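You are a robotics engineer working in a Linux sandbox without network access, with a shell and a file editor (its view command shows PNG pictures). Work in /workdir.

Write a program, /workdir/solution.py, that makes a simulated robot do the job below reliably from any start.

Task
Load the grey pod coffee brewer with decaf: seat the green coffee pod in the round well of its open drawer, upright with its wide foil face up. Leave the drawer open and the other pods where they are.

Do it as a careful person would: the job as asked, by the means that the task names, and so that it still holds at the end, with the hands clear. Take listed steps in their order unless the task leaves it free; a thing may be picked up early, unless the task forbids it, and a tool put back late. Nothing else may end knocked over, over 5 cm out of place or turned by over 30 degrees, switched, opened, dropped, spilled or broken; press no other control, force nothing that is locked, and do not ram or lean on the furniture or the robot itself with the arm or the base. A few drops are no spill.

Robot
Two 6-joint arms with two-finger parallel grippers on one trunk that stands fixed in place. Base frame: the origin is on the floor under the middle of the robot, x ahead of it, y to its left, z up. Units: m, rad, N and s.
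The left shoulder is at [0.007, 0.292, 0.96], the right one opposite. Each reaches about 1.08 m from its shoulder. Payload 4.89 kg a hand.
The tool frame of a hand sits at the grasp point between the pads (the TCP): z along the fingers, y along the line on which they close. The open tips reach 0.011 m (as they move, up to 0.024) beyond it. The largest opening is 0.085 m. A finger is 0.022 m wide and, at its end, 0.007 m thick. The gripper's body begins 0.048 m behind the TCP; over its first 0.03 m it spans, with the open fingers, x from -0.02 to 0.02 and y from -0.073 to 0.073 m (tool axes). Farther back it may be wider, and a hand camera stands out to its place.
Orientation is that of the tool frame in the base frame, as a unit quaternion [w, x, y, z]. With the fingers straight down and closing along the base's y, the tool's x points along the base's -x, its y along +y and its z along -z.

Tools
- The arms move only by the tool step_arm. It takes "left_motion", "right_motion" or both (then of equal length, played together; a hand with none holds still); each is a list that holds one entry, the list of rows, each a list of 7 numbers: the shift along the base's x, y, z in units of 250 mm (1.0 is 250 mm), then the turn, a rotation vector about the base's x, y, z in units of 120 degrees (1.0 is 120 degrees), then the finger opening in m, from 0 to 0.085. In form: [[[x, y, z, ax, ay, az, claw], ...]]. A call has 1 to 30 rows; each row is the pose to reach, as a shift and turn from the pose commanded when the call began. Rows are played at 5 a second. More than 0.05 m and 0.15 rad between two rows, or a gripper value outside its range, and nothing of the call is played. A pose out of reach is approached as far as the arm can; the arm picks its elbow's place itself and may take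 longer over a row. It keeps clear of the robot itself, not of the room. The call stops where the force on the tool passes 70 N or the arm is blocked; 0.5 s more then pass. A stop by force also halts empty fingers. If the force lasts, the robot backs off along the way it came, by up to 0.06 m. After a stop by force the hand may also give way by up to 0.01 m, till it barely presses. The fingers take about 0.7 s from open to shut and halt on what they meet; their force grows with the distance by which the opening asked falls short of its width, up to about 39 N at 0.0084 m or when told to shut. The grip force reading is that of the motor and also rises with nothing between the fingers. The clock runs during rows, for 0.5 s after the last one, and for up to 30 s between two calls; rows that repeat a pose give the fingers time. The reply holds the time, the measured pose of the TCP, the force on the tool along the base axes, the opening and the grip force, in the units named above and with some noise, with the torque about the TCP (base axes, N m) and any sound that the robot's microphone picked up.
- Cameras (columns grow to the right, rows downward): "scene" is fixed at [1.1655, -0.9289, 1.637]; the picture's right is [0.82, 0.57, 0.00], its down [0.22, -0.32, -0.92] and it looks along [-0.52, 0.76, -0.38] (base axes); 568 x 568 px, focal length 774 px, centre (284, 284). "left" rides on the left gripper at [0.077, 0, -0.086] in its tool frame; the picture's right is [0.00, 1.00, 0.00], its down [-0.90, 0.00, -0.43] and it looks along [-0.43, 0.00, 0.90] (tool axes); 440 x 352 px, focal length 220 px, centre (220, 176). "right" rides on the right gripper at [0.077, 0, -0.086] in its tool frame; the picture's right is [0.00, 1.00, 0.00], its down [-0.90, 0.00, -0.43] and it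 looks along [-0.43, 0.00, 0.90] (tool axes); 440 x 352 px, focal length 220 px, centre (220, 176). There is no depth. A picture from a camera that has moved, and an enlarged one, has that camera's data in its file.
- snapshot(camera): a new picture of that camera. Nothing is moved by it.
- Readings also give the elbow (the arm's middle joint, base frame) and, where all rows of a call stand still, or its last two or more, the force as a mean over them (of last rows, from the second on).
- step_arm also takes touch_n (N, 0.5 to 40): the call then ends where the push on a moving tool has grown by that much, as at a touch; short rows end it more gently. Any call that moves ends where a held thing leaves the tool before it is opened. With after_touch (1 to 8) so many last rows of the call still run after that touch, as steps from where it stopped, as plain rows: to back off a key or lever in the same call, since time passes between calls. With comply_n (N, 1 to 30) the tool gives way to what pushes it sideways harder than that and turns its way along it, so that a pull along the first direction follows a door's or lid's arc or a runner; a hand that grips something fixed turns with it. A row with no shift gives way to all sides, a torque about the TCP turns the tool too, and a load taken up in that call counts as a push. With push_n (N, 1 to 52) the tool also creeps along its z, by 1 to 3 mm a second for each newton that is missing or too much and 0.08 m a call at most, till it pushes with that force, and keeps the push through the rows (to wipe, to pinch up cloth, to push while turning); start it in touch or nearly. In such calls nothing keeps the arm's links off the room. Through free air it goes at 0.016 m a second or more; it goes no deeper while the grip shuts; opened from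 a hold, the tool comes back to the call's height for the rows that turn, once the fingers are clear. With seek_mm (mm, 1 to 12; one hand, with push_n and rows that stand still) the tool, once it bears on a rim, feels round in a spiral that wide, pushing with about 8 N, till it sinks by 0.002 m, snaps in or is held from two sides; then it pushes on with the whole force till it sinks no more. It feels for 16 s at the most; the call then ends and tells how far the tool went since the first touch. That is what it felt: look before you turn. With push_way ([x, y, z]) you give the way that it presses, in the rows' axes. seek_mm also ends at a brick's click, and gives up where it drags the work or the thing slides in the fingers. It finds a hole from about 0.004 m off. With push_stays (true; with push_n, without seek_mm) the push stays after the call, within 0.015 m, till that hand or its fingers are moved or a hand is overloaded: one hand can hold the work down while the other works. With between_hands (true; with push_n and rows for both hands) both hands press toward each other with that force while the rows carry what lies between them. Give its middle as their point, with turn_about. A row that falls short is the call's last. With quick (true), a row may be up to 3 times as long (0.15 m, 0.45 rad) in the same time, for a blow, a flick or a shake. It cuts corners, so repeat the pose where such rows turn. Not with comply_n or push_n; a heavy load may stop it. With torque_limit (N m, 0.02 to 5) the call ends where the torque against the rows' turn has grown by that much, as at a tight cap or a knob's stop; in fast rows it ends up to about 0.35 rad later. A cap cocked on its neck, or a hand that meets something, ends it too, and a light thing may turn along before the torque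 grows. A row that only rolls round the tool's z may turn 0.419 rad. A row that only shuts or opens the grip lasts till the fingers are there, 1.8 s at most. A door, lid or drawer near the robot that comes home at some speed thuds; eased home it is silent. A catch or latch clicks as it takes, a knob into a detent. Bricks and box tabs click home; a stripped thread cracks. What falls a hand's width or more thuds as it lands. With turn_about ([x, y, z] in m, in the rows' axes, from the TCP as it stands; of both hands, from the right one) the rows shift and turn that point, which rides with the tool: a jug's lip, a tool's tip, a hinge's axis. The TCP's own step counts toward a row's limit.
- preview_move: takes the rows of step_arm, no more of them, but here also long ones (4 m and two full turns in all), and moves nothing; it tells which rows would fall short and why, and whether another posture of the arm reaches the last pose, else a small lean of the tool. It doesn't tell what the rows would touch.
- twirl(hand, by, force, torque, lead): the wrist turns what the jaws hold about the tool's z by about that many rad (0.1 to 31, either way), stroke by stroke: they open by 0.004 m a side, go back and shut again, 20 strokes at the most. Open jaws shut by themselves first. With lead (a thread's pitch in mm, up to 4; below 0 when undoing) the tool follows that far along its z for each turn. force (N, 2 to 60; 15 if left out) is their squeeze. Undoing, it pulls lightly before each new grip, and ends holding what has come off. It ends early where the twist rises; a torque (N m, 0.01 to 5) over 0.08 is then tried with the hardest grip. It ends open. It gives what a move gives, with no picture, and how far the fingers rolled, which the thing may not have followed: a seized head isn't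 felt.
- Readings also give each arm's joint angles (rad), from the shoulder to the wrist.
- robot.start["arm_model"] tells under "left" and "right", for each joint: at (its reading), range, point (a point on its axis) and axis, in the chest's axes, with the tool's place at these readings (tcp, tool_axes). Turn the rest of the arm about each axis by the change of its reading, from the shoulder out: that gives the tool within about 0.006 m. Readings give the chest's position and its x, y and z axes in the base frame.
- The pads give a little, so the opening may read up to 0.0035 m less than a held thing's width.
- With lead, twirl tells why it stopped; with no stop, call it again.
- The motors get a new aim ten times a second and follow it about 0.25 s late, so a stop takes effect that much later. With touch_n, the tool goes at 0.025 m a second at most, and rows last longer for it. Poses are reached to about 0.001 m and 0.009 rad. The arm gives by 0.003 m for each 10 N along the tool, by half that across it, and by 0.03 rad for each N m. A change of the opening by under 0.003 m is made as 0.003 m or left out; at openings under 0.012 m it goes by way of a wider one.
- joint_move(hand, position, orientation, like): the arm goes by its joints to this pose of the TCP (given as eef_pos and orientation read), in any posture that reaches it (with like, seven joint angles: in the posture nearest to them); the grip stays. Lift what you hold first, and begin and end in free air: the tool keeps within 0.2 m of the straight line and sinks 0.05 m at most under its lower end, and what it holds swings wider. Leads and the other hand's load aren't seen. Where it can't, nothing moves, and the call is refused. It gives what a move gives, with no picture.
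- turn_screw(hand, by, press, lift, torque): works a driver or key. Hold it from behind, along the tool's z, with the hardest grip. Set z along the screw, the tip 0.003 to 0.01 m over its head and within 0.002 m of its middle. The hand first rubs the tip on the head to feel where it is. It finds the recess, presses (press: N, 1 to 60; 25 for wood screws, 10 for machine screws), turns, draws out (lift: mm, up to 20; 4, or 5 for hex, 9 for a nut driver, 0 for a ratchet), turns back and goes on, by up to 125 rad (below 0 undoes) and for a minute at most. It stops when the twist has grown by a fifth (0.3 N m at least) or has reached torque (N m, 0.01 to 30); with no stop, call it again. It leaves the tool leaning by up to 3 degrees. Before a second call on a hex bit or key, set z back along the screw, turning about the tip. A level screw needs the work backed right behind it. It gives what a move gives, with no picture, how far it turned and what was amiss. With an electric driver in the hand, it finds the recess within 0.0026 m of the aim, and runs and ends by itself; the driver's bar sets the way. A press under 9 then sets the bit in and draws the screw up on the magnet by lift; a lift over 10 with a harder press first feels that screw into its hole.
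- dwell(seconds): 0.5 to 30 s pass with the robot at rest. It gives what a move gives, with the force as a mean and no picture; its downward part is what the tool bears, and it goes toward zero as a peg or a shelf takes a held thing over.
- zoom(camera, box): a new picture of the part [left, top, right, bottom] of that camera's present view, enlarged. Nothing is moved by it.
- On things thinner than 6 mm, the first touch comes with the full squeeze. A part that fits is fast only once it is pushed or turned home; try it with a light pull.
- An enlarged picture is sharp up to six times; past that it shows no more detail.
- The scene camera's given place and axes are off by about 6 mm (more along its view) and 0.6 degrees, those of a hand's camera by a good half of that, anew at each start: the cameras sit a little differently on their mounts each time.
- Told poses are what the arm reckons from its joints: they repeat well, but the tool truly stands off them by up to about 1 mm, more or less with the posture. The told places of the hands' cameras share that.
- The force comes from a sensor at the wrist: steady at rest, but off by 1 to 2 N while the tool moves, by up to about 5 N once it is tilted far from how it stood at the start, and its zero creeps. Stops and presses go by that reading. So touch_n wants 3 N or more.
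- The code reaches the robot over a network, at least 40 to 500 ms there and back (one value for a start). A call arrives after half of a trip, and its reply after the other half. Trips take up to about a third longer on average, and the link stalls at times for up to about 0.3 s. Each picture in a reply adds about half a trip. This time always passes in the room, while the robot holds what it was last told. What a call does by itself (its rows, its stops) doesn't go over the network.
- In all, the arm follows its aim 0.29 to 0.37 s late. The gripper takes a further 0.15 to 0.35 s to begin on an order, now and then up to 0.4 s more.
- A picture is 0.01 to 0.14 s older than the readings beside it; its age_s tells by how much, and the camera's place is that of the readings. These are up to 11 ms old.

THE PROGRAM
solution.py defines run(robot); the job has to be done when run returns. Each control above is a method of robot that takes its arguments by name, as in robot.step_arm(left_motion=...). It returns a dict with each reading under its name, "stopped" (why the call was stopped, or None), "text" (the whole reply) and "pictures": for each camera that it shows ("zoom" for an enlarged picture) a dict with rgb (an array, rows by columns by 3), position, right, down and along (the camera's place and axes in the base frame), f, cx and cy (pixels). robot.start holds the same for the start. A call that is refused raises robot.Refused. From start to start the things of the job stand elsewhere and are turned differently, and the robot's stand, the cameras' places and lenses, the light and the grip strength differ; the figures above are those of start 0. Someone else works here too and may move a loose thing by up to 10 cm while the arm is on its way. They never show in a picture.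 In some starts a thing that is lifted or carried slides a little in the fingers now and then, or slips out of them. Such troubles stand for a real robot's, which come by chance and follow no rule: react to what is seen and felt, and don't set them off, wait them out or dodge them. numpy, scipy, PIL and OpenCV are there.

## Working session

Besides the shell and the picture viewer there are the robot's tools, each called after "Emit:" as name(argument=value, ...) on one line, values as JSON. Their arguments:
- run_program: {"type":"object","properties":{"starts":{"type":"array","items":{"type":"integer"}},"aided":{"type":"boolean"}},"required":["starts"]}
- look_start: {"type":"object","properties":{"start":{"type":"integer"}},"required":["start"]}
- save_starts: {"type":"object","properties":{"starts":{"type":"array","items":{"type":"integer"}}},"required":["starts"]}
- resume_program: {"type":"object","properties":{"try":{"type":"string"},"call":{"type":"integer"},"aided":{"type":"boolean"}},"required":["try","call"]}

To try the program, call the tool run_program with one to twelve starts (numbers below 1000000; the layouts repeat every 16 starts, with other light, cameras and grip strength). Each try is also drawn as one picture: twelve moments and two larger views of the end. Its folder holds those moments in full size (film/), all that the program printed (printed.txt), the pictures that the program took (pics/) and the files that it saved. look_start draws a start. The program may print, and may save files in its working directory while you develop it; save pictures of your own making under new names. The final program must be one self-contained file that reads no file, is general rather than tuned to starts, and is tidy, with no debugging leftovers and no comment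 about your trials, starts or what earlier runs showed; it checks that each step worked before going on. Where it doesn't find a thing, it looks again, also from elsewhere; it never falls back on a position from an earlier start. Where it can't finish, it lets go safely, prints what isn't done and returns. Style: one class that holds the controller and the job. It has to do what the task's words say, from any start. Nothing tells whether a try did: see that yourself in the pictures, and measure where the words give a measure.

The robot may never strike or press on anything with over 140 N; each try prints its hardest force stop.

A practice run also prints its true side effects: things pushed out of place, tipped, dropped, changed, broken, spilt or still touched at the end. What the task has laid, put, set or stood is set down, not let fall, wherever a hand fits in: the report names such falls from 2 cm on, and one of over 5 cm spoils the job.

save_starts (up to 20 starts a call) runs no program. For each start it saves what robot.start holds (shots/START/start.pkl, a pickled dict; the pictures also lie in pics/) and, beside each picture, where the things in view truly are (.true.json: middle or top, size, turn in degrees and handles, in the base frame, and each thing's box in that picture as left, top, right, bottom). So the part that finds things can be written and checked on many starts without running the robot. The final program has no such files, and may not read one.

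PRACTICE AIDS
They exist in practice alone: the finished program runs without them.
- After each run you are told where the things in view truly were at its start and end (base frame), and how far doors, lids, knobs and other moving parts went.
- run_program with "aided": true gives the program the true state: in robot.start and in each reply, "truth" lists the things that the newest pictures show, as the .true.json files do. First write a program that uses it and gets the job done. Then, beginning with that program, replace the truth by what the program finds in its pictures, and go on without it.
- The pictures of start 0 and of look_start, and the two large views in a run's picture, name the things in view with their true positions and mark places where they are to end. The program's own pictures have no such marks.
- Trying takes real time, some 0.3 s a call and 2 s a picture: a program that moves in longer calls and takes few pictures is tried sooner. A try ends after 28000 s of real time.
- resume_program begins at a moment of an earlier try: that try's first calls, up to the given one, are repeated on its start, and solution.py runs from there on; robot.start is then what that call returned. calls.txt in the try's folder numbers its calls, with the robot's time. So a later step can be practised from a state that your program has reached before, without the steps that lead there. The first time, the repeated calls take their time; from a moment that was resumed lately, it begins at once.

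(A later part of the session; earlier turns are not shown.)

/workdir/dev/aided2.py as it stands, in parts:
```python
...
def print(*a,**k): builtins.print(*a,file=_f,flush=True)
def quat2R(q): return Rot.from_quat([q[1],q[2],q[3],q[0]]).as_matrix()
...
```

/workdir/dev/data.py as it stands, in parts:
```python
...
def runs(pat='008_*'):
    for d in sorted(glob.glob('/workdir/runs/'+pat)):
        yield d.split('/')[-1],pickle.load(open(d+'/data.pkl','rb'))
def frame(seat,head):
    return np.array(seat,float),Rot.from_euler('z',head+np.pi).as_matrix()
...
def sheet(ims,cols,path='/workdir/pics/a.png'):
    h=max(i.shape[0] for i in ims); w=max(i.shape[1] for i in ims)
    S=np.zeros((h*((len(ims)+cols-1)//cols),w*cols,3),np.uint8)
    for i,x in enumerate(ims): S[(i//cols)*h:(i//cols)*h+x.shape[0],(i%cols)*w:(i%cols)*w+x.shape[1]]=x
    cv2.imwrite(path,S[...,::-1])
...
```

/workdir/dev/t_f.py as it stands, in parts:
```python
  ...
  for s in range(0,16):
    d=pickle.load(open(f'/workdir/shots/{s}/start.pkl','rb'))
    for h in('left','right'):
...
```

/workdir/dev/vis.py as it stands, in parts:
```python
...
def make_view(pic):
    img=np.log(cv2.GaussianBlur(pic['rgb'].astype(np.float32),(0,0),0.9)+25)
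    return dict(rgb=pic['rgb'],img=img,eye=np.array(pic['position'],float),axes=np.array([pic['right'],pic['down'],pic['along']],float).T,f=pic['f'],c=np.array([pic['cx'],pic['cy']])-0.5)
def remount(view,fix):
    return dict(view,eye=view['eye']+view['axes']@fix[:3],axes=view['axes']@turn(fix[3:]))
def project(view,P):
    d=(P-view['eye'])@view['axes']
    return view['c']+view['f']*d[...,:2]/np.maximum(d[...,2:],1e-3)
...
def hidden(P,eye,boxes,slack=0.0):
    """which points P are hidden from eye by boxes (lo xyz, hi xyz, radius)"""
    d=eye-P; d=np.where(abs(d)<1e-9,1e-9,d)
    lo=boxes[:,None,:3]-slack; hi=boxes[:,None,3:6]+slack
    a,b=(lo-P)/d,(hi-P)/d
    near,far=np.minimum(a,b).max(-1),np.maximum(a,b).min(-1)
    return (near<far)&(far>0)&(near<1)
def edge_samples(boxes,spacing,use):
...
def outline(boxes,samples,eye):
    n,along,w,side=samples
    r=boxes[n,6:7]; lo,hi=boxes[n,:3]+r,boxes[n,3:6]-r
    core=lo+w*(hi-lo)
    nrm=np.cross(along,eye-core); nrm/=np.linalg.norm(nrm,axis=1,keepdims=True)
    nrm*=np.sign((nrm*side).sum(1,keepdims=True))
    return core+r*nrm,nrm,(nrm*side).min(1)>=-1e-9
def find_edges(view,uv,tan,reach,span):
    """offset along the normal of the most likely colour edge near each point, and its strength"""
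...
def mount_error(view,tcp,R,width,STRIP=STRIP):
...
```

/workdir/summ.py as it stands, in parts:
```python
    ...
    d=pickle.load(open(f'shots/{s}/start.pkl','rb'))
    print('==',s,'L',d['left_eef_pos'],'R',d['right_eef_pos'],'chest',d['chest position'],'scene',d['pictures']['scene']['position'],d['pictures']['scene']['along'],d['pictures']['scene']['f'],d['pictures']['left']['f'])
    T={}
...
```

```bash
cd /workdir && cat dev/aided2.py dev/lib0.py dev/calib_brewer.py
```

```text
import numpy as np, pickle, json
from scipy.spatial.transform import Rotation as Rot
import builtins
_f=open('log.txt','w')
def print(*a,**k): builtins.print(*a,file=_f,flush=True)
def quat2R(q): return Rot.from_quat([q[1],q[2],q[3],q[0]]).as_matrix()
def R2quat(R):
    q=Rot.from_matrix(R).as_quat(); return [q[3],q[0],q[1],q[2]]
def toolR(yaw,tilt):
    # yaw: heading of the fingers' lean; tilt: from straight down
    R0=np.diag([-1.,1,-1])
    return Rot.from_euler('z',yaw).as_matrix()@Rot.from_euler('y',-tilt).as_matrix()@R0
def proj(p,P):
    d=np.asarray(P,float)-p['position']
    z=d@p['along']
    return np.stack([p['cx']+p['f']*(d@p['right'])/z,p['cy']+p['f']*(d@p['down'])/z],-1)
class Ctl:
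    def __init__(s,robot):
        s.r=robot; s.last=robot.start; s.n=0
        s.pos={h:np.array(robot.start[h+'_eef_pos']) for h in('left','right')}
        s.R={h:quat2R(robot.start[h+'_orientation']) for h in('left','right')}
        s.w={h:min(.085,robot.start[h+'_width']) for h in('left','right')}
    def save(s,res,name):
        pickle.dump(res,open(f'{name}.pkl','wb'))
    def move(s,h,p,R=None,w=None,step=.04,astep=.12,hold=0,**kw):
        R=s.R[h] if R is None else R; w=s.w[h] if w is None else w
        p=np.array(p,float)
        s.pos[h]=np.array(s.last[h+'_eef_pos']); s.R[h]=quat2R(s.last[h+'_orientation'])
        while True:
            d=p-s.pos[h]; rv=Rot.from_matrix(R@s.R[h].T).as_rotvec()
            n=max(1,int(np.ceil(max(np.linalg.norm(d)/step,np.linalg.norm(rv)/astep))))
            m=min(n,30-hold)
            rows=[[*(d*k/n/.25),*(rv*k/n/np.radians(120)),w] for k in range(1,m+1)]
            rows+=[rows[-1]]*hold
            res=s.r.step_arm(**{h+'_motion':[[list(map(float,r)) for r in rows]]},**kw)
            s.last=res; s.w[h]=w
            for l in res['text'].split('\n'):
                if not l.startswith(('left_','right_','chest','t:','right joints','left joints')): print('  >>',l)
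            if res['stopped']:
                s.pos[h]=np.array(res[h+'_eef_pos']); s.R[h]=quat2R(res[h+'_orientation'])
                print('STOP',res['stopped']); return res
            s.pos[h]=s.pos[h]+d*m/n; s.R[h]=Rot.from_rotvec(rv*m/n).as_matrix()@s.R[h]
            if m==n: return res
    def zoom_at(s,cam,pic,P,half,name):
        u,v=proj(pic,P); H,W=pic['rgb'].shape[:2]
        box=[int(max(0,u-half)),int(max(0,v-half)),int(min(W,u+half)),int(min(H,v+half))]
        r=s.r.zoom(camera=cam,box=box); s.save(r,name); return r
JOINTS=[0,1,3,4,5,6]
def arm_chain(model,q):
    """Joint points (N,6,3), joint axes, tool place and tool axes for angles q (N,6), chest axes."""
    N=len(q); R=np.tile(np.eye(3),(N,1,1)); t=np.zeros((N,3)); pts=[];axs=[]
    for k,j in enumerate(JOINTS):
        p=np.array(model['point'][j]); a=np.array(model['axis'][j]); a=a/np.linalg.norm(a)
        pts.append(R@p+t); axs.append(R@a)
        S=Rot.from_rotvec(np.outer(q[:,k]-model['at'][j],a)).as_matrix()
        t=t+np.einsum('nij,nj->ni',R,p-S@p); R=R@S
    return np.stack(pts,1),np.stack(axs,1),R@np.array(model['tcp'])+t,R@np.array(model['tool_axes']).T
def arm_solve(model,q,P,Rg,it=4):
    for _ in range(it):
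        pts,axs,p,R=arm_chain(model,q)
        e=np.concatenate([P-p,0.3*Rot.from_matrix(Rg@R.transpose(0,2,1)).as_rotvec()],1)
        J=np.concatenate([np.cross(axs,p[:,None]-pts),0.3*axs],2)
        q=q+np.clip(np.linalg.solve(J@J.transpose(0,2,1)+1e-5*np.eye(6),J@e[...,None])[...,0],-.4,.4)
    return q,np.linalg.norm(e,axis=1)
def run(robot):
    c=Ctl(robot); h='right'; D=[]
    T=robot.start['truth']
    dr=[t for t in T if t['name']=='pod drawer'][0]
    a=np.radians(round(np.degrees(np.arctan2(-dr['axis'][1],-dr['axis'][0]))))
    U=-np.array([np.cos(a),np.sin(a),0]); seat=np.array(dr['centre'])-U*0.0205; seat[2]=1.182
    S=[t for t in T if t['name']=='pod seat']
    if S: seat=np.array(S[0]['top'])
    st={'P':np.array([t for t in T if t['name']=='coffee pod'][0]['centre']),'t':None}
    def pod(res):
        L=[t for t in res.get('truth',[]) if t['name']=='coffee pod' and t['yaw']!=180.0]
        if L: st['t']=L[0]; st['P']=np.array(L[0]['centre'])
        return st['t']
    def brief(n,r):
        t=pod(r)
        print(n,r['t'],r[h+'_eef_pos'],'Fz',r[h+'_force'][2],'w',r[h+'_width'],'g',r[h+'_grip_force'],(r['stopped'] or '')[:60],t and (t['centre'],t['tilt']),r.get('sound',''),flush=True)
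    def shot(n,P=None,half=60,full=True):
        r=robot.snapshot(camera=h); pic=r['pictures'][h]; pod(r)
        e=dict(name=n,pic=pic,read={k:v for k,v in c.last.items() if k!='pictures'},pod=st['t'],seat=seat,head=a,truth=r.get('truth'))
        if P is not None:
            u,v=proj(pic,P); u=np.clip(u,half*1.25,440-half*1.25); v=np.clip(v,half,352-half)
            e['zoom']=robot.zoom(camera=h,box=[int(u-half*1.25),int(v-half),int(u+half*1.25),int(v+half)])['pictures']['zoom']
        D.append(e); pickle.dump(D,open('data.pkl','wb'))
    def view(target,yaw,tilt,dist):
        R=toolR(yaw,tilt); d=R@np.array([-np.sin(.24),0,np.cos(.24)])
        return target-d*dist-R@np.array([.077,0,-.086]),R
    c.move('left',[0.28,0.38,1.40])
    D.append(dict(name='start',start={k:v for k,v in robot.start.items()},seat=seat,head=a))
    D.append(dict(name='fingers',read=dict(c.last),zoom=robot.zoom(camera=h,box=[60,150,380,352])['pictures']['zoom']))
    wall=a-np.radians(24); corner=a>1; tilt=np.radians(42 if corner else 35); ai=a-corner*np.radians(10)
    for i,(dy,t,dist) in enumerate([(-10*corner,40 if corner else 30,.24),(-30,38,.30),(0,50,.25)]):
        p,R=view(seat+U*.01+[0,0,.03],a+np.radians(dy),np.radians(t),dist)
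        c.move(h,p,R); shot(f'brewer{i}',seat+U*.01+[0,0,.02],75)
    m=robot.start['arm_model'][h]; C=np.array(robot.start['chest position'])
    mid=seat+U*.17+[0,0,.13]
    c.move(h,mid,toolR(a,tilt))
    H=wall+np.radians(np.arange(-120,121,15.))
    q=np.tile(np.array(c.last[h+'_joint angles'])[JOINTS],(len(H),1))
    for k in np.linspace(0,1,30):
        q,e=arm_solve(m,q,mid+(st['P']+[0,0,.03]-mid)*k-C,np.array([toolR(a+(x-a)*k,tilt) for x in H]))
    yaw=H[np.argmin(abs(H-wall)+20*np.maximum(0,q[:,2]-2.3)+1e3*e)]; R=toolR(yaw,tilt); print('yaw',np.degrees(yaw))
    for k in range(3):
        P=st['P'].copy(); G=P+[0,0,.0205]-R[:,2]*.009
        c.move(h,G-R[:,2]*.08+[0,0,.03],R); shot('pod0',P,45)
        if np.linalg.norm(st['P']-P)>.003: print('moved',st['P']-P); continue
        c.move(h,G-R[:,2]*.045,R,step=.02); shot('pod1',P,60)
        if np.linalg.norm(st['P']-P)>.003: print('moved late',st['P']-P); continue
        break
    c.move(h,G,R,w=.07,step=.015); shot('pod2')
    brief('close',c.move(h,G,w=.0395,hold=1))
    def lost(): return c.last[h+'_width']<.042
    Ri=toolR(ai,tilt); I=seat+[0,0,.041]-Ri[:,2]*.009
    for n,p,Rr,step,z in [('lift',G+[0,0,.03],R,.01,1),('lift2',G+[0,0,.08],R,.02,0),('low',[*mid[:2],G[2]+.08],Ri,.03,0),('mid',mid,Ri,.03,1),('over',I+[0,0,.065],Ri,.02,1),('near',I+[0,0,.035],Ri,.01,1)]:
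        r=c.move(h,p,Rr,step=step); brief(n,r)
        if r['stopped'] or lost():
            brief('after',robot.dwell(seconds=1)); shot('lost'); brief('after',robot.dwell(seconds=2)); return
        if z: shot(n,c.pos[h]+c.R[h][:,2]*.03,80)
    brief('seat',c.move(h,I-[0,0,.004],step=.005,touch_n=4)); shot('seat')
    brief('open',c.move(h,c.pos[h],w=.06,hold=1))
    brief('back',c.move(h,c.pos[h]-Ri[:,2]*.06,step=.015)); shot('back',seat+[0,0,.03],75)
    p,R=view(seat+U*.01+[0,0,.03],ai,tilt,.22); c.move(h,p,R,w=.085); shot('end',seat+[0,0,.03],60); brief('end',c.last)
import numpy as np, pickle, json
from scipy.spatial.transform import Rotation as Rot
def quat2R(q): return Rot.from_quat([q[1],q[2],q[3],q[0]]).as_matrix()
def R2quat(R):
    q=Rot.from_matrix(R).as_quat(); return [q[3],q[0],q[1],q[2]]
def toolR(yaw,tilt):
    # yaw: heading of the fingers' lean; tilt: from straight down
    R0=np.diag([-1.,1,-1])
    return Rot.from_euler('z',yaw).as_matrix()@Rot.from_euler('y',-tilt).as_matrix()@R0
def proj(p,P):
    d=np.asarray(P,float)-p['position']
    z=d@p['along']
    return np.stack([p['cx']+p['f']*(d@p['right'])/z,p['cy']+p['f']*(d@p['down'])/z],-1)
class Ctl:
    def __init__(s,robot):
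        s.r=robot; s.last=robot.start; s.n=0
        s.pos={h:np.array(robot.start[h+'_eef_pos']) for h in('left','right')}
        s.R={h:quat2R(robot.start[h+'_orientation']) for h in('left','right')}
        s.w={h:min(.085,robot.start[h+'_width']) for h in('left','right')}
    def save(s,res,name):
        pickle.dump(res,open(f'{name}.pkl','wb'))
    def move(s,h,p,R=None,w=None,step=.04,astep=.12,hold=0,**kw):
        R=s.R[h] if R is None else R; w=s.w[h] if w is None else w
        p=np.array(p,float)
        while True:
            d=p-s.pos[h]; rv=Rot.from_matrix(R@s.R[h].T).as_rotvec()
            n=max(1,int(np.ceil(max(np.linalg.norm(d)/step,np.linalg.norm(rv)/astep))))
            m=min(n,30-hold)
            rows=[[*(d*k/n/.25),*(rv*k/n/np.radians(120)),w] for k in range(1,m+1)]
            rows+=[rows[-1]]*hold
            res=s.r.step_arm(**{h+'_motion':[[list(map(float,r)) for r in rows]]},**kw)
            s.last=res; s.w[h]=w
            if res['stopped']:
                s.pos[h]=np.array(res[h+'_eef_pos']); s.R[h]=quat2R(res[h+'_orientation'])
                print('STOP',res['stopped']); return res
            s.pos[h]=s.pos[h]+d*m/n; s.R[h]=Rot.from_rotvec(rv*m/n).as_matrix()@s.R[h]
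            if m==n: return res
    def zoom_at(s,cam,pic,P,half,name):
        u,v=proj(pic,P); H,W=pic['rgb'].shape[:2]
        box=[int(max(0,u-half)),int(max(0,v-half)),int(min(W,u+half)),int(min(H,v+half))]
        r=s.r.zoom(camera=cam,box=box); s.save(r,name); return r
JOINTS=[0,1,3,4,5,6]
def arm_chain(model,q):
    """Joint points (N,6,3), joint axes, tool place and tool axes for angles q (N,6), chest axes."""
    N=len(q); R=np.tile(np.eye(3),(N,1,1)); t=np.zeros((N,3)); pts=[];axs=[]
    for k,j in enumerate(JOINTS):
        p=np.array(model['point'][j]); a=np.array(model['axis'][j]); a=a/np.linalg.norm(a)
        pts.append(R@p+t); axs.append(R@a)
        S=Rot.from_rotvec(np.outer(q[:,k]-model['at'][j],a)).as_matrix()
        t=t+np.einsum('nij,nj->ni',R,p-S@p); R=R@S
    return np.stack(pts,1),np.stack(axs,1),R@np.array(model['tcp'])+t,R@np.array(model['tool_axes']).T
def arm_solve(model,q,P,Rg,it=4):
    for _ in range(it):
        pts,axs,p,R=arm_chain(model,q)
        e=np.concatenate([P-p,0.3*Rot.from_matrix(Rg@R.transpose(0,2,1)).as_rotvec()],1)
        J=np.concatenate([np.cross(axs,p[:,None]-pts),0.3*axs],2)
        q=q+np.clip(np.linalg.solve(J@J.transpose(0,2,1)+1e-5*np.eye(6),J@e[...,None])[...,0],-.4,.4)
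    return q,np.linalg.norm(e,axis=1)
import sys; sys.path.insert(0,'/workdir/dev')
from data import *
from vis import *
np.set_printoptions(precision=1,suppress=True,linewidth=170)
# lo xyz, hi xyz, r
B0=np.array([[48,-35,-7,54,35,48,2.5],[-34,-33,-4,48,33,24,1.],[-250,-57,-18,-33,57,61,3],[-130,-52,-262,-26,52,-232,8],[-300,-57,-262,-135,57,0,18],[-262,60,-262,-158,172,-244,5],[54,-24,16,81,24,26,4],[-258,67,-244,-163,162,-54,30]])/1e3
USE=[0,1,2,3,4]
data=[]
for r,D in runs():
    V=[make_view(e['zoom']) for e in D if e['name'].startswith('brewer')]
    data.append((r,V,*frame(D[0]['seat'],D[0]['head'])))
S=edge_samples(B0,.012,USE)
free=[(0,0),(0,3),(0,4),(0,2),(0,5),(0,6),(1,4),(1,5),(1,2),(2,3),(2,4),(2,2),(2,5),(2,6),(3,3),(3,4),(3,5),(3,6),(4,3),(4,4),(4,6)]
def model(x):
    B=B0.copy()
    for k,(i,j) in enumerate(free):
        B[i,j]+=x[k]
        if j==4: B[i,1]-=x[k]
    return B
x=np.zeros(len(free)+6*len(data))
for reach_mm in (5,4,3,2,1.5,1.2):
    B=model(x); obs=[]
    for n,(r,V,o,R) in enumerate(data):
        for v0 in V:
            v=remount(v0,x[len(free)+6*n:][:6]); eye=(v['eye']-o)@R
            P,N,ok=outline(B,S,eye)
            H=hidden(P+N*.001,eye,B,-.0005); H[S[0],np.arange(len(P))]=False
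            uv=project(v,o+P@R.T); ok&=~H.any(0)&(uv>6).all(1)&(uv<[434,346]).all(1)
            idx=np.where(ok)[0]; t=project(v,o+(P+S[1]*.004)@R.T)[idx]-uv[idx]; L=np.linalg.norm(t,axis=1)
            e,nr,g=find_edges(v,uv[idx],t/L[:,None],reach_mm*2.2,L)
            k=g>.012; obs.append((n,v0,idx[k],e[k],nr[k],np.minimum(1,g[k]/.05)))
    def res(x,full=False):
        B=model(x); out=[]
        for n,v0,idx,e,nr,w in obs:
            _,_,o,R=data[n]; v=remount(v0,x[len(free)+6*n:][:6])
            P,_,_=outline(B,[s[idx] for s in S],(v['eye']-o)@R)
            out.append(((project(v,o+P@R.T)-e)*nr).sum(1)*(1 if full else w))
        if full: return out
        return np.concatenate(out+[x[:len(free)]/.01,(x[len(free):].reshape(-1,6)/[.002,.002,.002,.005,.005,.005]).ravel()*.7])
    x=least_squares(res,x,loss='cauchy',f_scale=1.0,x_scale=1e-3,max_nfev=25).x
    r=np.concatenate(res(x,True)); print(reach_mm,len(r),np.median(abs(r)),(abs(r)<1).mean())
print(model(x)*1e3); F=x[len(free):].reshape(-1,6)
for (r,*_),f in zip(data,F): print(r,f[:3]*1e3,np.round(np.degrees(f[3:]),2).tolist())
pickle.dump((model(x),{d[0]:f for d,f in zip(data,F)}),open('/workdir/dev/cal.pkl','wb'))
ims=[]
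for (n,v0,idx,e,nr,w),r in list(zip(obs,res(x,True)))[6:12]:
    im=v0['rgb'].copy()
    for p,q in zip(e,r): cv2.circle(im,tuple(np.round(p).astype(int)),2,(0,255,0) if abs(q)<1 else (255,0,0),-1)
    ims.append(im)
sheet(ims,3)
```

View /workdir/start0/pics/000_scene.png

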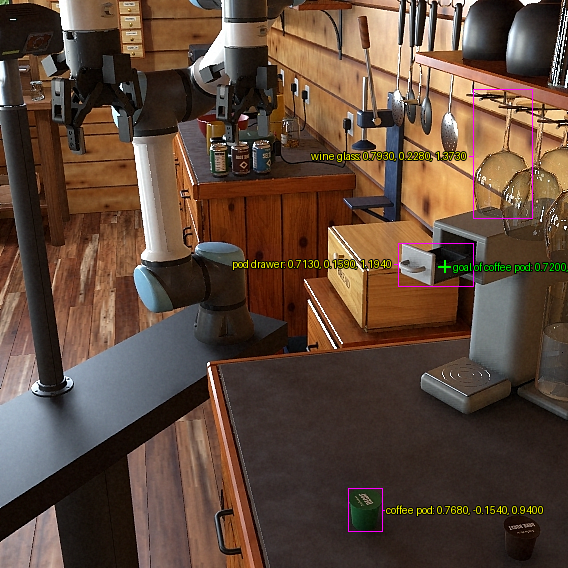

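```bash
cd /workdir && cat > dev/t0.py <<'E'
import sys; sys.path.insert(0,'/workdir/dev')
from data import *
ims=[]
for s in (0,1,5,12):
    S=pickle.load(open(f'shots/{s}/start.pkl','rb'))
    ims+= [cv2.resize(S['pictures']['scene']['rgb'],(440,440))[40:392],S['pictures']['left']['rgb'],S['pictures']['right']['rgb']]
sheet(ims,3)
E
python3 dev/t0.py; ls shots/0 shots/0/pics; python3 - <<'E'
import json,glob
f=glob.glob('/workdir/shots/1/pics/*scene*.true.json')[0]
print(open(f).read()[:2500])
E
```

```text
shots/0:
pics
start.pkl

shots/0/pics:
000_left.json
000_left.png
000_left.true.json
000_right.json
000_right.png
000_right.true.json
000_scene.json
000_scene.png
000_scene.true.json
{"time_s": 0.0, "things": [{"name": "coffee pod", "centre": [0.47, -0.201, 0.94], "size": [0.045, 0.045, 0.041], "yaw": 60.0, "tilt": 0, "foot_top_z": [0.92, 0.961], "box": [245, 467, 281, 511]}, {"name": "pod seat", "top": [0.635, 0.066, 1.182], "size": [0.056, 0.056], "yaw": -66.0}, {"name": "pod drawer", "centre": [0.616, 0.058, 1.194], "handles": [[0.564, 0.035, 1.203]], "moves": "slides", "axis": [-0.91, -0.41, 0.0], "now": 0.085, "shut_open": [0.0, 0.085], "box": [128, 374, 240, 487]}, {"name": "wine glass", "centre": [0.722, 0.05, 1.373], "size": [0.088, 0.084, 0.185], "yaw": 180.0, "tilt": 180, "foot_top_z": [1.281, 1.466], "box": [0, 174, 89, 375]}, {"name": "large cup button", "centre": [0.674, 0.153, 1.203], "handles": [[0.673, 0.156, 1.203]], "moves": "slides", "axis": [0.41, -0.91, 0.0], "now": -0.0, "shut_open": [0.0, 0.004], "box": [102, 488, 129, 516]}, {"name": "wine glass", "centre": [0.715, -0.06, 1.373], "size": [0.088, 0.084, 0.185], "yaw": 180.0, "tilt": 180, "foot_top_z": [1.281, 1.466], "box": [0, 173, 89, 321]}, {"name": "small cup button", "centre": [0.706, 0.167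, 1.203], "handles": [[0.705, 0.17, 1.203]], "moves": "slides", "axis": [0.41, -0.91, 0.0], "now": -0.0, "shut_open": [0.0, 0.004], "box": [59, 509, 83, 533]}, {"name": "wine glass", "centre": [0.725, -0.17, 1.373], "size": [0.088, 0.084, 0.185], "yaw": 180.0, "tilt": 180, "foot_top_z": [1.281, 1.466], "box": [0, 174, 73, 283]}, {"name": "drinking glass", "centre": [0.715, -0.24, 1.56], "size": [0.076, 0.072, 0.12], "yaw": 180.0, "tilt": 180, "foot_top_z": [1.5, 1.62], "box": [38, 0, 58, 51]}, {"name": "stoneware mug", "centre": [0.76, -0.004, 1.546], "size": [0.14, 0.101, 0.092], "yaw": -30.0, "tilt": 180, "foot_top_z": [1.5, 1.592], "box": [7, 0, 42, 70]}, {"name": "drinking glass", "centre": [0.725, -0.125, 1.56], "size": [0.076, 0.072, 0.12], "yaw": 180.0, "tilt": 180, "foot_top_z": [1.5, 1.62], "box": [37, 0, 50, 58]}, {"name": "stoneware mug", "centre": [0.763, 0.183, 1.546], "size": [0.14, 0.101, 0.092], "yaw": -80.0, "tilt": 180, "foot_top_z": [1.5, 1.592], "box": [0, 0, 15, 96]}, {"name": "drinking glass", "centre": [0.715, -0.36, 1.56], "size": [0.076, 0.072, 0.12], "yaw": 180.0, "tilt": 180, "foot_top_z": [1.5, 1.62], "box": [39, 0, 56, 46]}]}
```

View /workdir/pics/a.png

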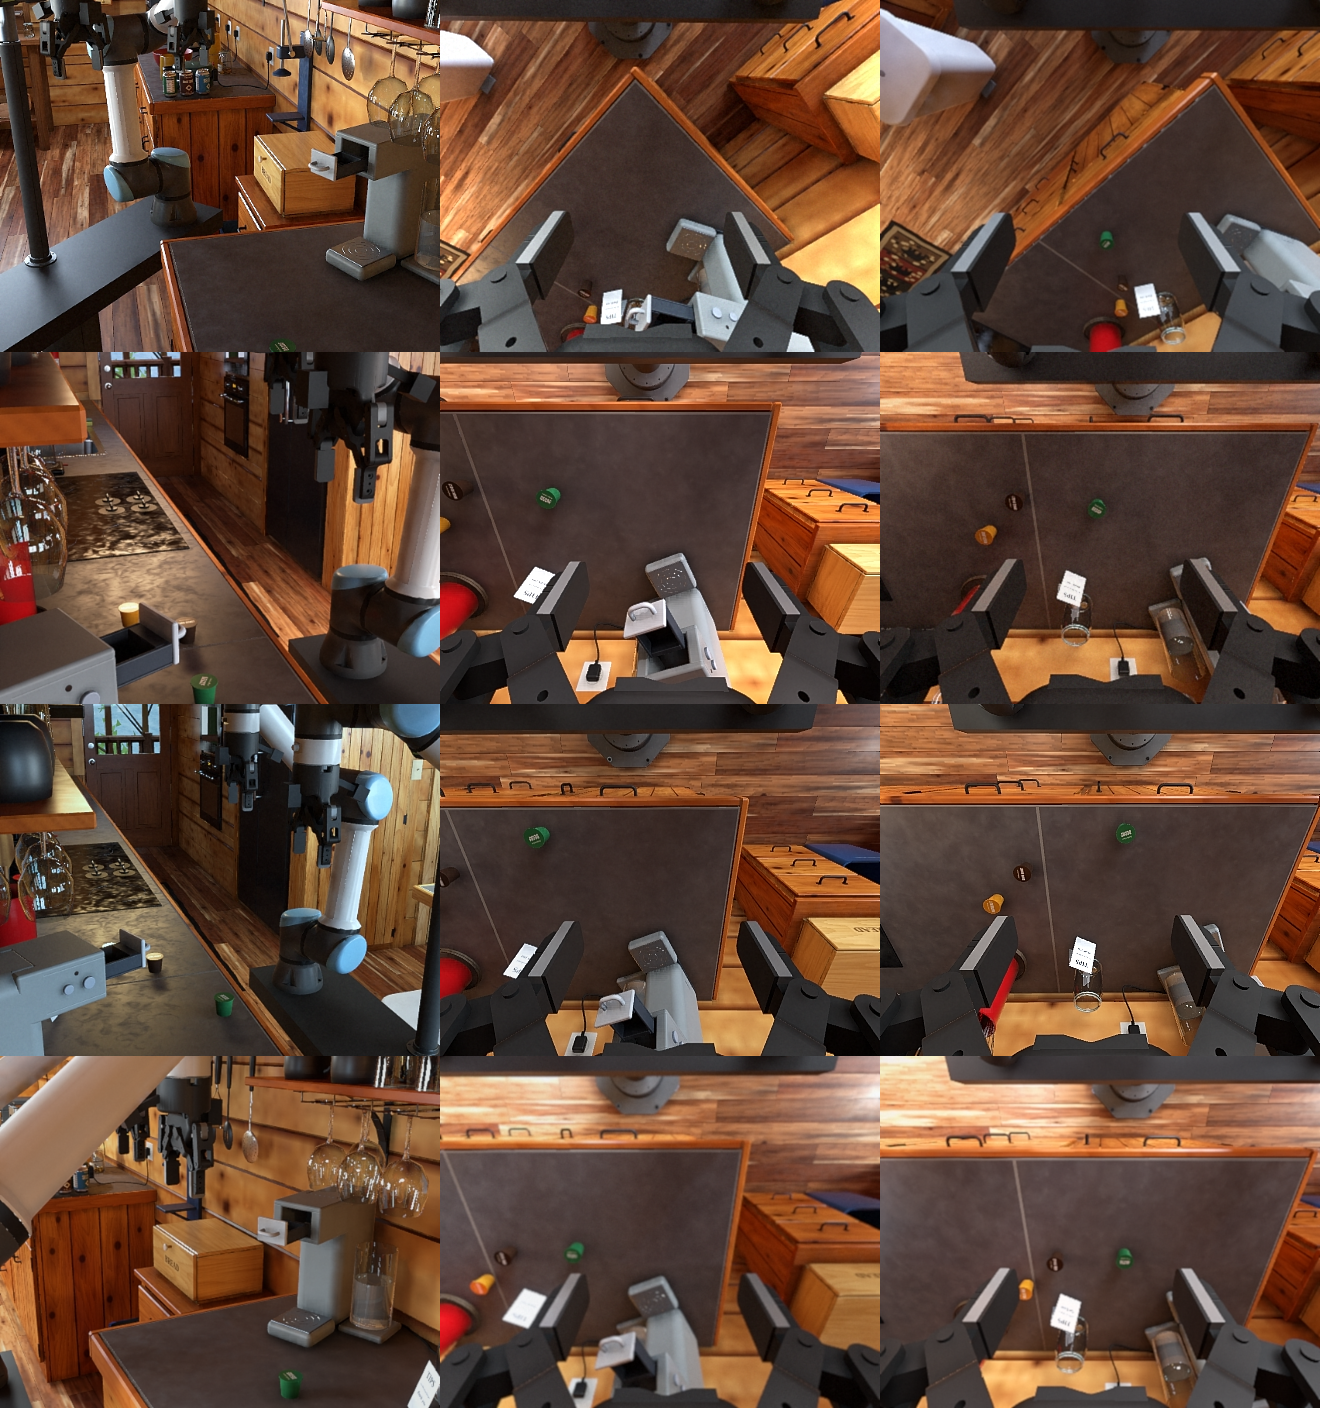

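```bash
cd /workdir && cat > dev/t0.py <<'E'
import sys; sys.path.insert(0,'/workdir/dev')
from data import *
ims=[]
for r,D in runs():
    if r.endswith(('t3','t8')):
        print(r,[e['name'] for e in D])
        E={e['name']:e for e in D}
        ims+=[E['brewer0']['pic']['rgb'],E['brewer0']['zoom']['rgb'],E['brewer1']['zoom']['rgb'],E['over']['pic']['rgb'],E['near']['zoom']['rgb'],E['end']['zoom']['rgb']]
sheet(ims,3)
E
python3 dev/t0.py
```

```text
008_start3 ['start', 'fingers', 'brewer0', 'brewer1', 'brewer2', 'pod0', 'pod1', 'pod2', 'lift', 'mid', 'over', 'near', 'seat', 'back', 'end']
008_start8 ['start', 'fingers', 'brewer0', 'brewer1', 'brewer2', 'pod0', 'pod1', 'pod0', 'pod0', 'pod1', 'pod2', 'lift', 'mid', 'over', 'near', 'seat', 'back', 'end']
```

View /workdir/pics/a.png

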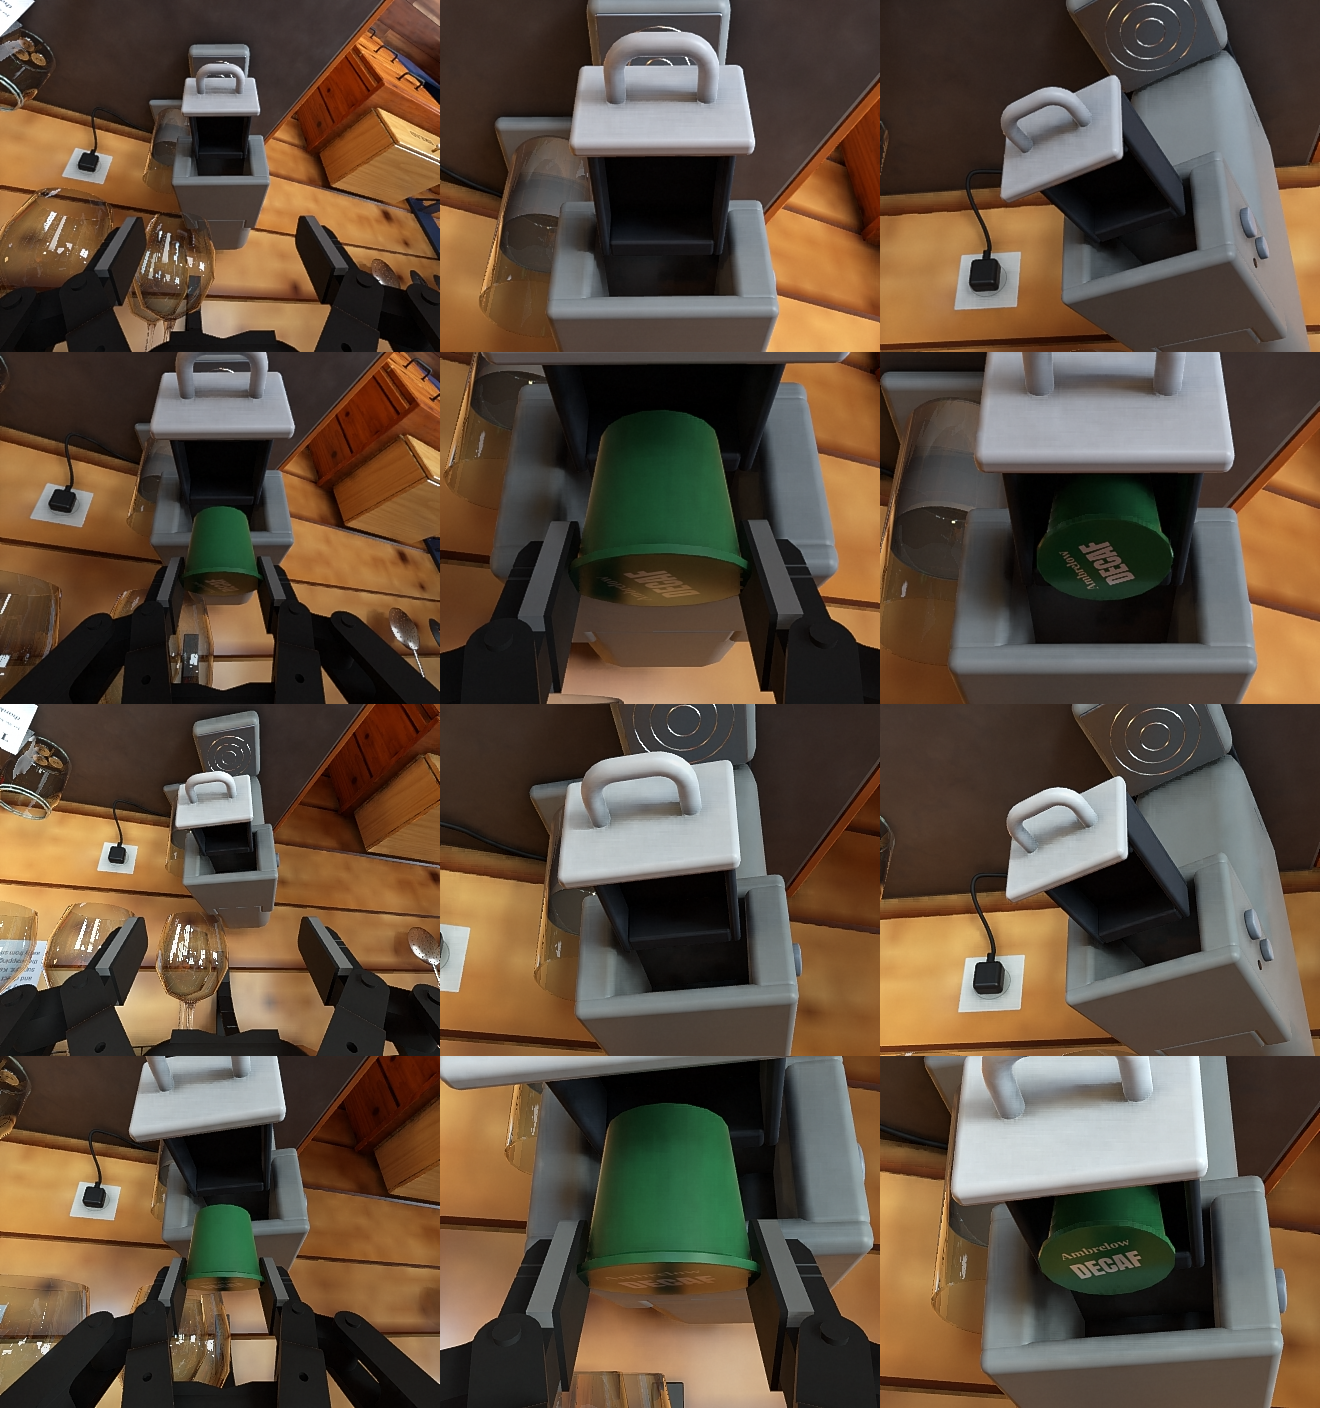

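```bash
cd /workdir && sed -i 's/^STRIP=.*/STRIP=np.array([.011,.0012,.0067,-.0265,.0085])/' dev/vis.py && cat > dev/calib_brewer.py <<'E'
import sys; sys.path.insert(0,'/workdir/dev')
from data import *
from vis import *
np.set_printoptions(precision=1,suppress=True,linewidth=170)
B0=np.array([[48,-35,-6,54,35,48,2.5],[-34,-33,-3,48,33,24,1.],[-250,-57,-18,-33,57,62,3],[-133,-53,-262,-26,53,-232,8],[-300,-57,-262,-138,57,0,18],[-262,60,-262,-158,172,-244,5],[54,-24,16,81,24,26,4],[-258,67,-244,-163,162,-54,30]])/1e3
USE=[0,1,2,3,4]
data=[]
for r,D in runs():
    S=D[0]['start']; t,sc=mount_error(make_view(S['pictures']['right']),np.array(S['right_eef_pos']),quat2R(S['right_orientation']),S['right_width'])
    V=[remount(make_view(e['zoom']),np.r_[t,0,0,0]) for e in D if e['name'].startswith('brewer')]
    V+=[remount(make_view(e['pic']),np.r_[t,0,0,0]) for e in D if e['name'] in('over','mid','brewer1','back')]
    data.append((r,V,*frame(D[0]['seat'],D[0]['head']))); print(r,t*1e3,sc,D[0]['seat'])
S=edge_samples(B0,.012,USE)
free=[(0,0),(0,3),(0,4),(0,2),(0,5),(1,4),(1,5),(1,2),(2,3),(2,4),(2,2),(2,5),(3,3),(3,4),(3,5),(4,3),(4,4)]
def model(x):
    B=B0.copy()
    for k,(i,j) in enumerate(free):
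        B[i,j]+=x[k]
        if j==4: B[i,1]-=x[k]
    return B
x=np.zeros(len(free)+6*len(data))
for reach_mm in (4,3,2,1.5,1.2):
    B=model(x); obs=[]
    for n,(r,V,o,R) in enumerate(data):
        for v0 in V:
            v=remount(v0,x[len(free)+6*n:][:6]); eye=(v['eye']-o)@R
            P,N,ok=outline(B,S,eye)
            H=hidden(P+N*.001,eye,B,-.0005); H[S[0],np.arange(len(P))]=False
            uv=project(v,o+P@R.T); ok&=~H.any(0)&(uv>6).all(1)&(uv<[434,346 if v['f']>300 else 200]).all(1)
            idx=np.where(ok)[0]; t=project(v,o+(P+S[1]*.004)@R.T)[idx]-uv[idx]; L=np.linalg.norm(t,axis=1)
            e,nr,g=find_edges(v,uv[idx],t/L[:,None],reach_mm*v['f']/230+1,L)
            k=g>.012; obs.append((n,v0,idx[k],e[k],nr[k],np.minimum(1,g[k]/.05)))
    def res(x,full=False):
        B=model(x); out=[]
        for n,v0,idx,e,nr,w in obs:
            _,_,o,R=data[n]; v=remount(v0,x[len(free)+6*n:][:6])
            P,_,_=outline(B,[s[idx] for s in S],(v['eye']-o)@R)
            out.append(((project(v,o+P@R.T)-e)*nr).sum(1)*(1 if full else w))
        if full: return out
        return np.concatenate(out+[x[:len(free)]/.004,(x[len(free):].reshape(-1,6)/[.0005,.0005,.0005,.005,.005,.005]).ravel()*.7])
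    x=least_squares(res,x,loss='cauchy',f_scale=1.0,x_scale=1e-3,max_nfev=12).x
    r=np.concatenate(res(x,True)); print(reach_mm,len(r),np.median(abs(r)),(abs(r)<1).mean())
print(model(x)*1e3); F=x[len(free):].reshape(-1,6)
for (r,*_),f in zip(data,F): print(r,f[:3]*1e3,np.round(np.degrees(f[3:]),2).tolist())
pickle.dump((model(x),{d[0]:f for d,f in zip(data,F)}),open('/workdir/dev/cal.pkl','wb'))
ims=[]
for (n,v0,idx,e,nr,w),r in list(zip(obs,res(x,True)))[21:27]:
    im=v0['rgb'].copy()
    for p,q in zip(e,r): cv2.circle(im,tuple(np.round(p).astype(int)),1,(0,255,0) if abs(q)<1 else (255,0,0),-1)
    ims.append(im)
sheet(ims,3)
E
time python3 dev/calib_brewer.py
```

```text
008_start10 [ 0.   0.2 -0.8] 0.7578414 [0.6 0.1 1.2]
008_start11 [1.2 6.  2.8] 0.725907 [0.6 0.1 1.2]
008_start2 [-2.6  0.8  3.6] 0.69159555 [0.6 0.2 1.2]
008_start3 [ 0.2 -1.6 -2.8] 0.70537376 [0.7 0.1 1.2]
008_start4 [ 0.6  3.  -1.8] 0.78172654 [0.7 0.1 1.2]
008_start5 [2.4 0.6 0. ] 0.80658585 [0.7 0.1 1.2]
008_start8 [-2.   1.  -1.6] 0.7680668 [0.7 0.2 1.2]
008_start9 [ 0.8  5.  -2.6] 0.73691255 [0.7 0.1 1.2]
4 3982 0.6742009573479155 0.5984429934706178
3 4277 0.6659463645032629 0.6266074351180734
2 4183 0.626641754295874 0.6712885488883577
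1.5 4171 0.6050110596931132 0.6907216494845361
1.2 4155 0.6001764444367584 0.6977135980746089
[[  47.5  -35.2   -5.2   55.5   35.2   46.7    2.5]
 [ -34.   -33.7   -4.7   48.    33.7   19.8    1. ]
 [-250.   -60.3  -21.5  -39.9   60.3   59.     3. ]
 [-133.   -55.5 -262.   -24.8   55.5 -228.     8. ]
 [-300.   -64.2 -262.  -161.5   64.2    0.    18. ]
 [-262.    60.  -262.  -158.   172.  -244.     5. ]
 [  54.   -24.    16.    81.    24.    26.     4. ]
 [-258.    67.  -244.  -163.   162.   -54.    30. ]]
008_start10 [-0.9  0.5 -0.3] [0.42, -0.02, 0.41]
008_start11 [-1.3  0.8 -0.5] [0.03, 0.42, 0.68]
008_start2 [-3.5 -1.4  1.9] [0.08, 0.48, 0.13]
008_start3 [-3.2 -0.1  0.8] [0.36, 0.45, 1.05]
008_start4 [-2.1 -0.5  0.3] [0.3, 0.7, 0.54]
008_start5 [-2.7 -0.2 -0. ] [-0.04, 0.77, 0.56]
008_start8 [-1.7  0.4 -0. ] [0.84, 0.2, 0.61]
008_start9 [-2.5  0.6 -1.1] [0.06, 0.52, 0.0]
real	0m23.777s
user	0m28.133s
sys	0m0.580s
```

View /workdir/pics/a.png

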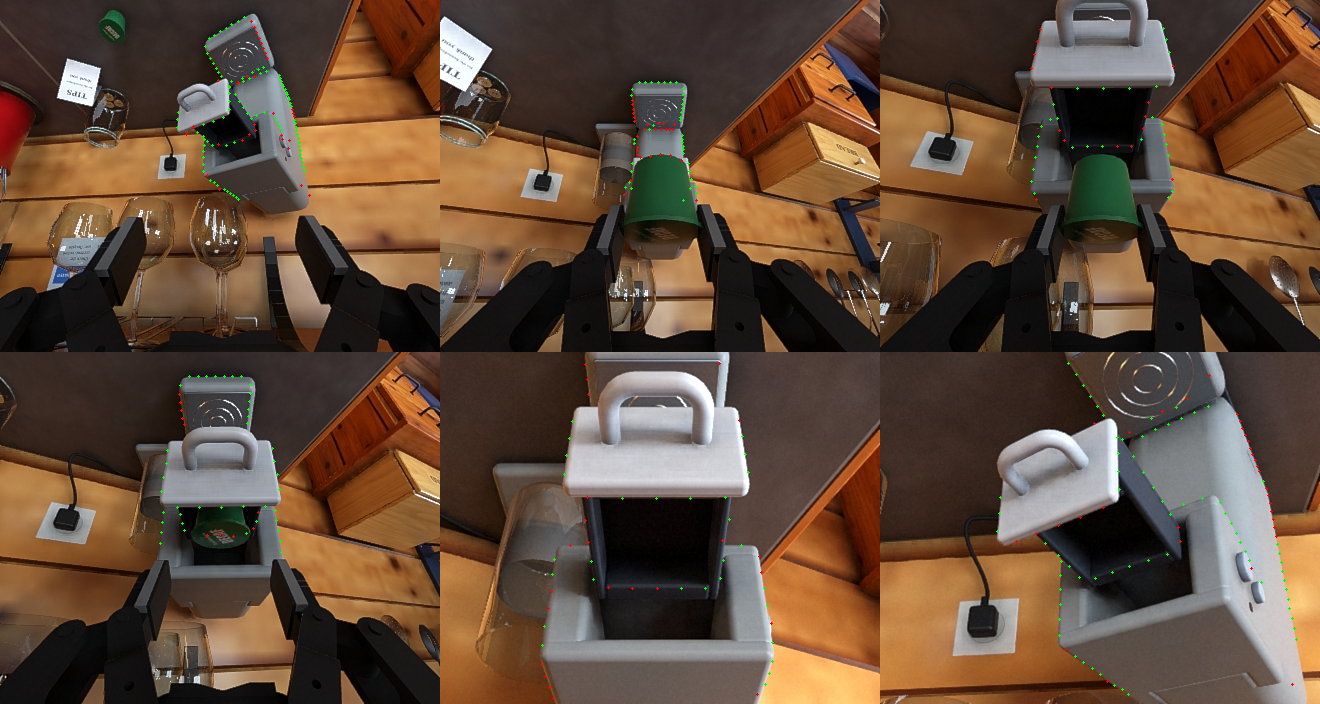

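```bash
cd /workdir && cat > dev/calib_brewer.py <<'E'
import sys,json; sys.path.insert(0,'/workdir/dev')
from data import *
from vis import *
np.set_printoptions(precision=1,suppress=True,linewidth=170)
B0=np.array([[48,-35,-5,55,35,47,2.5],[-34,-33,-4,48,33,22,1.],[-250,-59,-20,-37,59,60,4],[-140,-55,-262,-25,55,-229,8],[-300,-60,-262,-150,60,0,18],[-262,60,-262,-158,172,-244,5],[54,-24,16,81,24,26,4],[-258,67,-244,-163,162,-54,30]])/1e3
USE=[0,1,2,3,4]
def cal(S,h):
    return np.r_[mount_error(make_view(S['pictures'][h]),np.array(S[h+'_eef_pos']),quat2R(S[h+'_orientation']),S[h+'_width'])[0],0,0,0]
def truth(s):
    for c in('scene','left','right'):
        for t in json.load(open(f'/workdir/shots/{s}/pics/000_{c}.true.json'))['things']:
            if t['name']=='pod seat': return np.array(t['top']),np.radians(t['yaw']%90)
data=[]; HP=[.0007,.0007,.001,.006,.006,.006]; SP=[.004,.004,.008,.008,.008,.008]
for r,D in runs():
    t=cal(D[0]['start'],'right')
    V=[remount(make_view(e['zoom']),t) for e in D if e['name'].startswith('brewer')]
    V+=[remount(make_view(e['pic']),t) for e in D if e['name'] in('over','brewer1','brewer2','back')]
    data.append((r,V,D[0]['seat'],D[0]['head'],HP))
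for s in range(16):
    S=pickle.load(open(f'/workdir/shots/{s}/start.pkl','rb')); seat,head=truth(s)
    data.append((f'scene{s}',[make_view(S['pictures']['scene'])],seat,head,SP))
S=edge_samples(B0,.012,USE)
free=[(0,0),(0,3),(0,4),(0,2),(0,5),(1,4),(1,5),(1,2),(1,0),(2,0),(2,3),(2,4),(2,2),(2,5),(3,0),(3,3),(3,4),(3,5),(4,0),(4,3),(4,4),(4,6),(3,6)]
NF=len(free)+1
def model(x):
    B=B0.copy()
    for k,(i,j) in enumerate(free):
        B[i,j]+=x[k]
        if j==4: B[i,1]-=x[k]
    return B
x=np.zeros(NF+6*len(data)); PR=np.r_[[.01]*NF,np.concatenate([d[4] for d in data])]
PR[21:23]=.003
for reach_mm in (9,6,4,3,3,2,2,1.5,1.5):
    B=model(x); obs=[]
    for n,(r,V,seat,head,_) in enumerate(data):
        o,R=frame(seat,head+x[NF-1])
        for v0 in V:
            v=remount(v0,x[NF+6*n:][:6]); eye=(v['eye']-o)@R; sc=r[0]=='s'
            P,N,ok=outline(B,S,eye)
            H=hidden(P+N*.001,eye,B,-.0005); H[S[0],np.arange(len(P))]=False
            uv=project(v,o+P@R.T); ok&=~H.any(0)&(uv>6).all(1)&(uv<([560,560] if sc else [434,346 if v['f']>300 else 200])).all(1)
            idx=np.where(ok)[0]; t=project(v,o+(P+S[1]*.004)@R.T)[idx]-uv[idx]; L=np.linalg.norm(t,axis=1)
            e,nr,g=find_edges(v,uv[idx],t/L[:,None],reach_mm*1.6 if sc else min(4,reach_mm)*v['f']/230+1,L)
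            k=g>.012; obs.append((n,v0,idx[k],e[k],nr[k],np.minimum(1,g[k]/.05)))
    def one(x,ob):
        n,v0,idx,e,nr,w=ob; o,R=frame(data[n][2],data[n][3]+x[NF-1]); v=remount(v0,x[NF+6*n:][:6])
        P,_,_=outline(model(x),[s[idx] for s in S],(v['eye']-o)@R)
        return ((project(v,o+P@R.T)-e)*nr).sum(1)
    JJ=[]
    for ob in obs:
        r0=one(x,ob); cols=np.r_[np.arange(NF),NF+6*ob[0]+np.arange(6)]
        JJ.append((cols,r0,np.array([(one(x+1e-5*np.eye(len(x))[c],ob)-r0)/1e-5 for c in cols]).T))
    dx=np.zeros_like(x)
    for it in range(8):
        A=np.diag(1/PR**2); b=(x)/PR**2
        for ob,(cols,r0,J) in zip(obs,JJ):
            r=r0+J@dx[cols]; w=.4*ob[5]/(1+(r/max(.7,reach_mm/3))**2)
            A[np.ix_(cols,cols)]+=J.T@(J*w[:,None]); b[cols]+=J.T@(w*r0)
        dx=-np.linalg.solve(A,b)
    x+=dx; r=np.concatenate([one(x,ob) for ob in obs]); print(reach_mm,len(r),np.median(abs(r)),(abs(r)<1).mean())
print(model(x)*1e3,'head',np.degrees(x[NF-1])); F=x[NF:].reshape(-1,6)
for (r,*_),f in list(zip(data,F))[:11]: print(r,f[:3]*1e3,np.round(np.degrees(f[3:]),2).tolist())
print(F[8:].mean(0)*1e3,F[8:].std(0)*1e3)
pickle.dump((model(x),{d[0]:f for d,f in zip(data,F)}),open('/workdir/dev/cal.pkl','wb'))
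ims=[]
for k in (22,23,56,57,61,68):
    ob=obs[k]; n,v0,idx,e,nr,w=ob; s=1 if k<56 else 2
    im=cv2.resize(v0['rgb'],None,fx=s,fy=s,interpolation=cv2.INTER_CUBIC)
    for p,q in zip(e,one(x,ob)): cv2.circle(im,tuple(np.round((p+.5)*s-.5).astype(int)),1,(0,255,0) if abs(q)<1 else (255,0,0),-1)
    if s>1:
        a=np.clip((e.mean(0)*2-[220,280]).astype(int),0,[1136-440,1136-560]); im=im[a[1]:a[1]+560,a[0]:a[0]+440]
    ims.append(im)
sheet(ims,3)
E
time python3 dev/calib_brewer.py
```

```text
Traceback (most recent call last):
  File "/workdir/dev/calib_brewer.py", line 20, in <module>
    S=pickle.load(open(f'/workdir/shots/{s}/start.pkl','rb')); seat,head=truth(s)
                                                               ^^^^^^^^^
TypeError: cannot unpack non-iterable NoneType object

real	0m2.533s
user	0m2.237s
sys	0m0.554s
```

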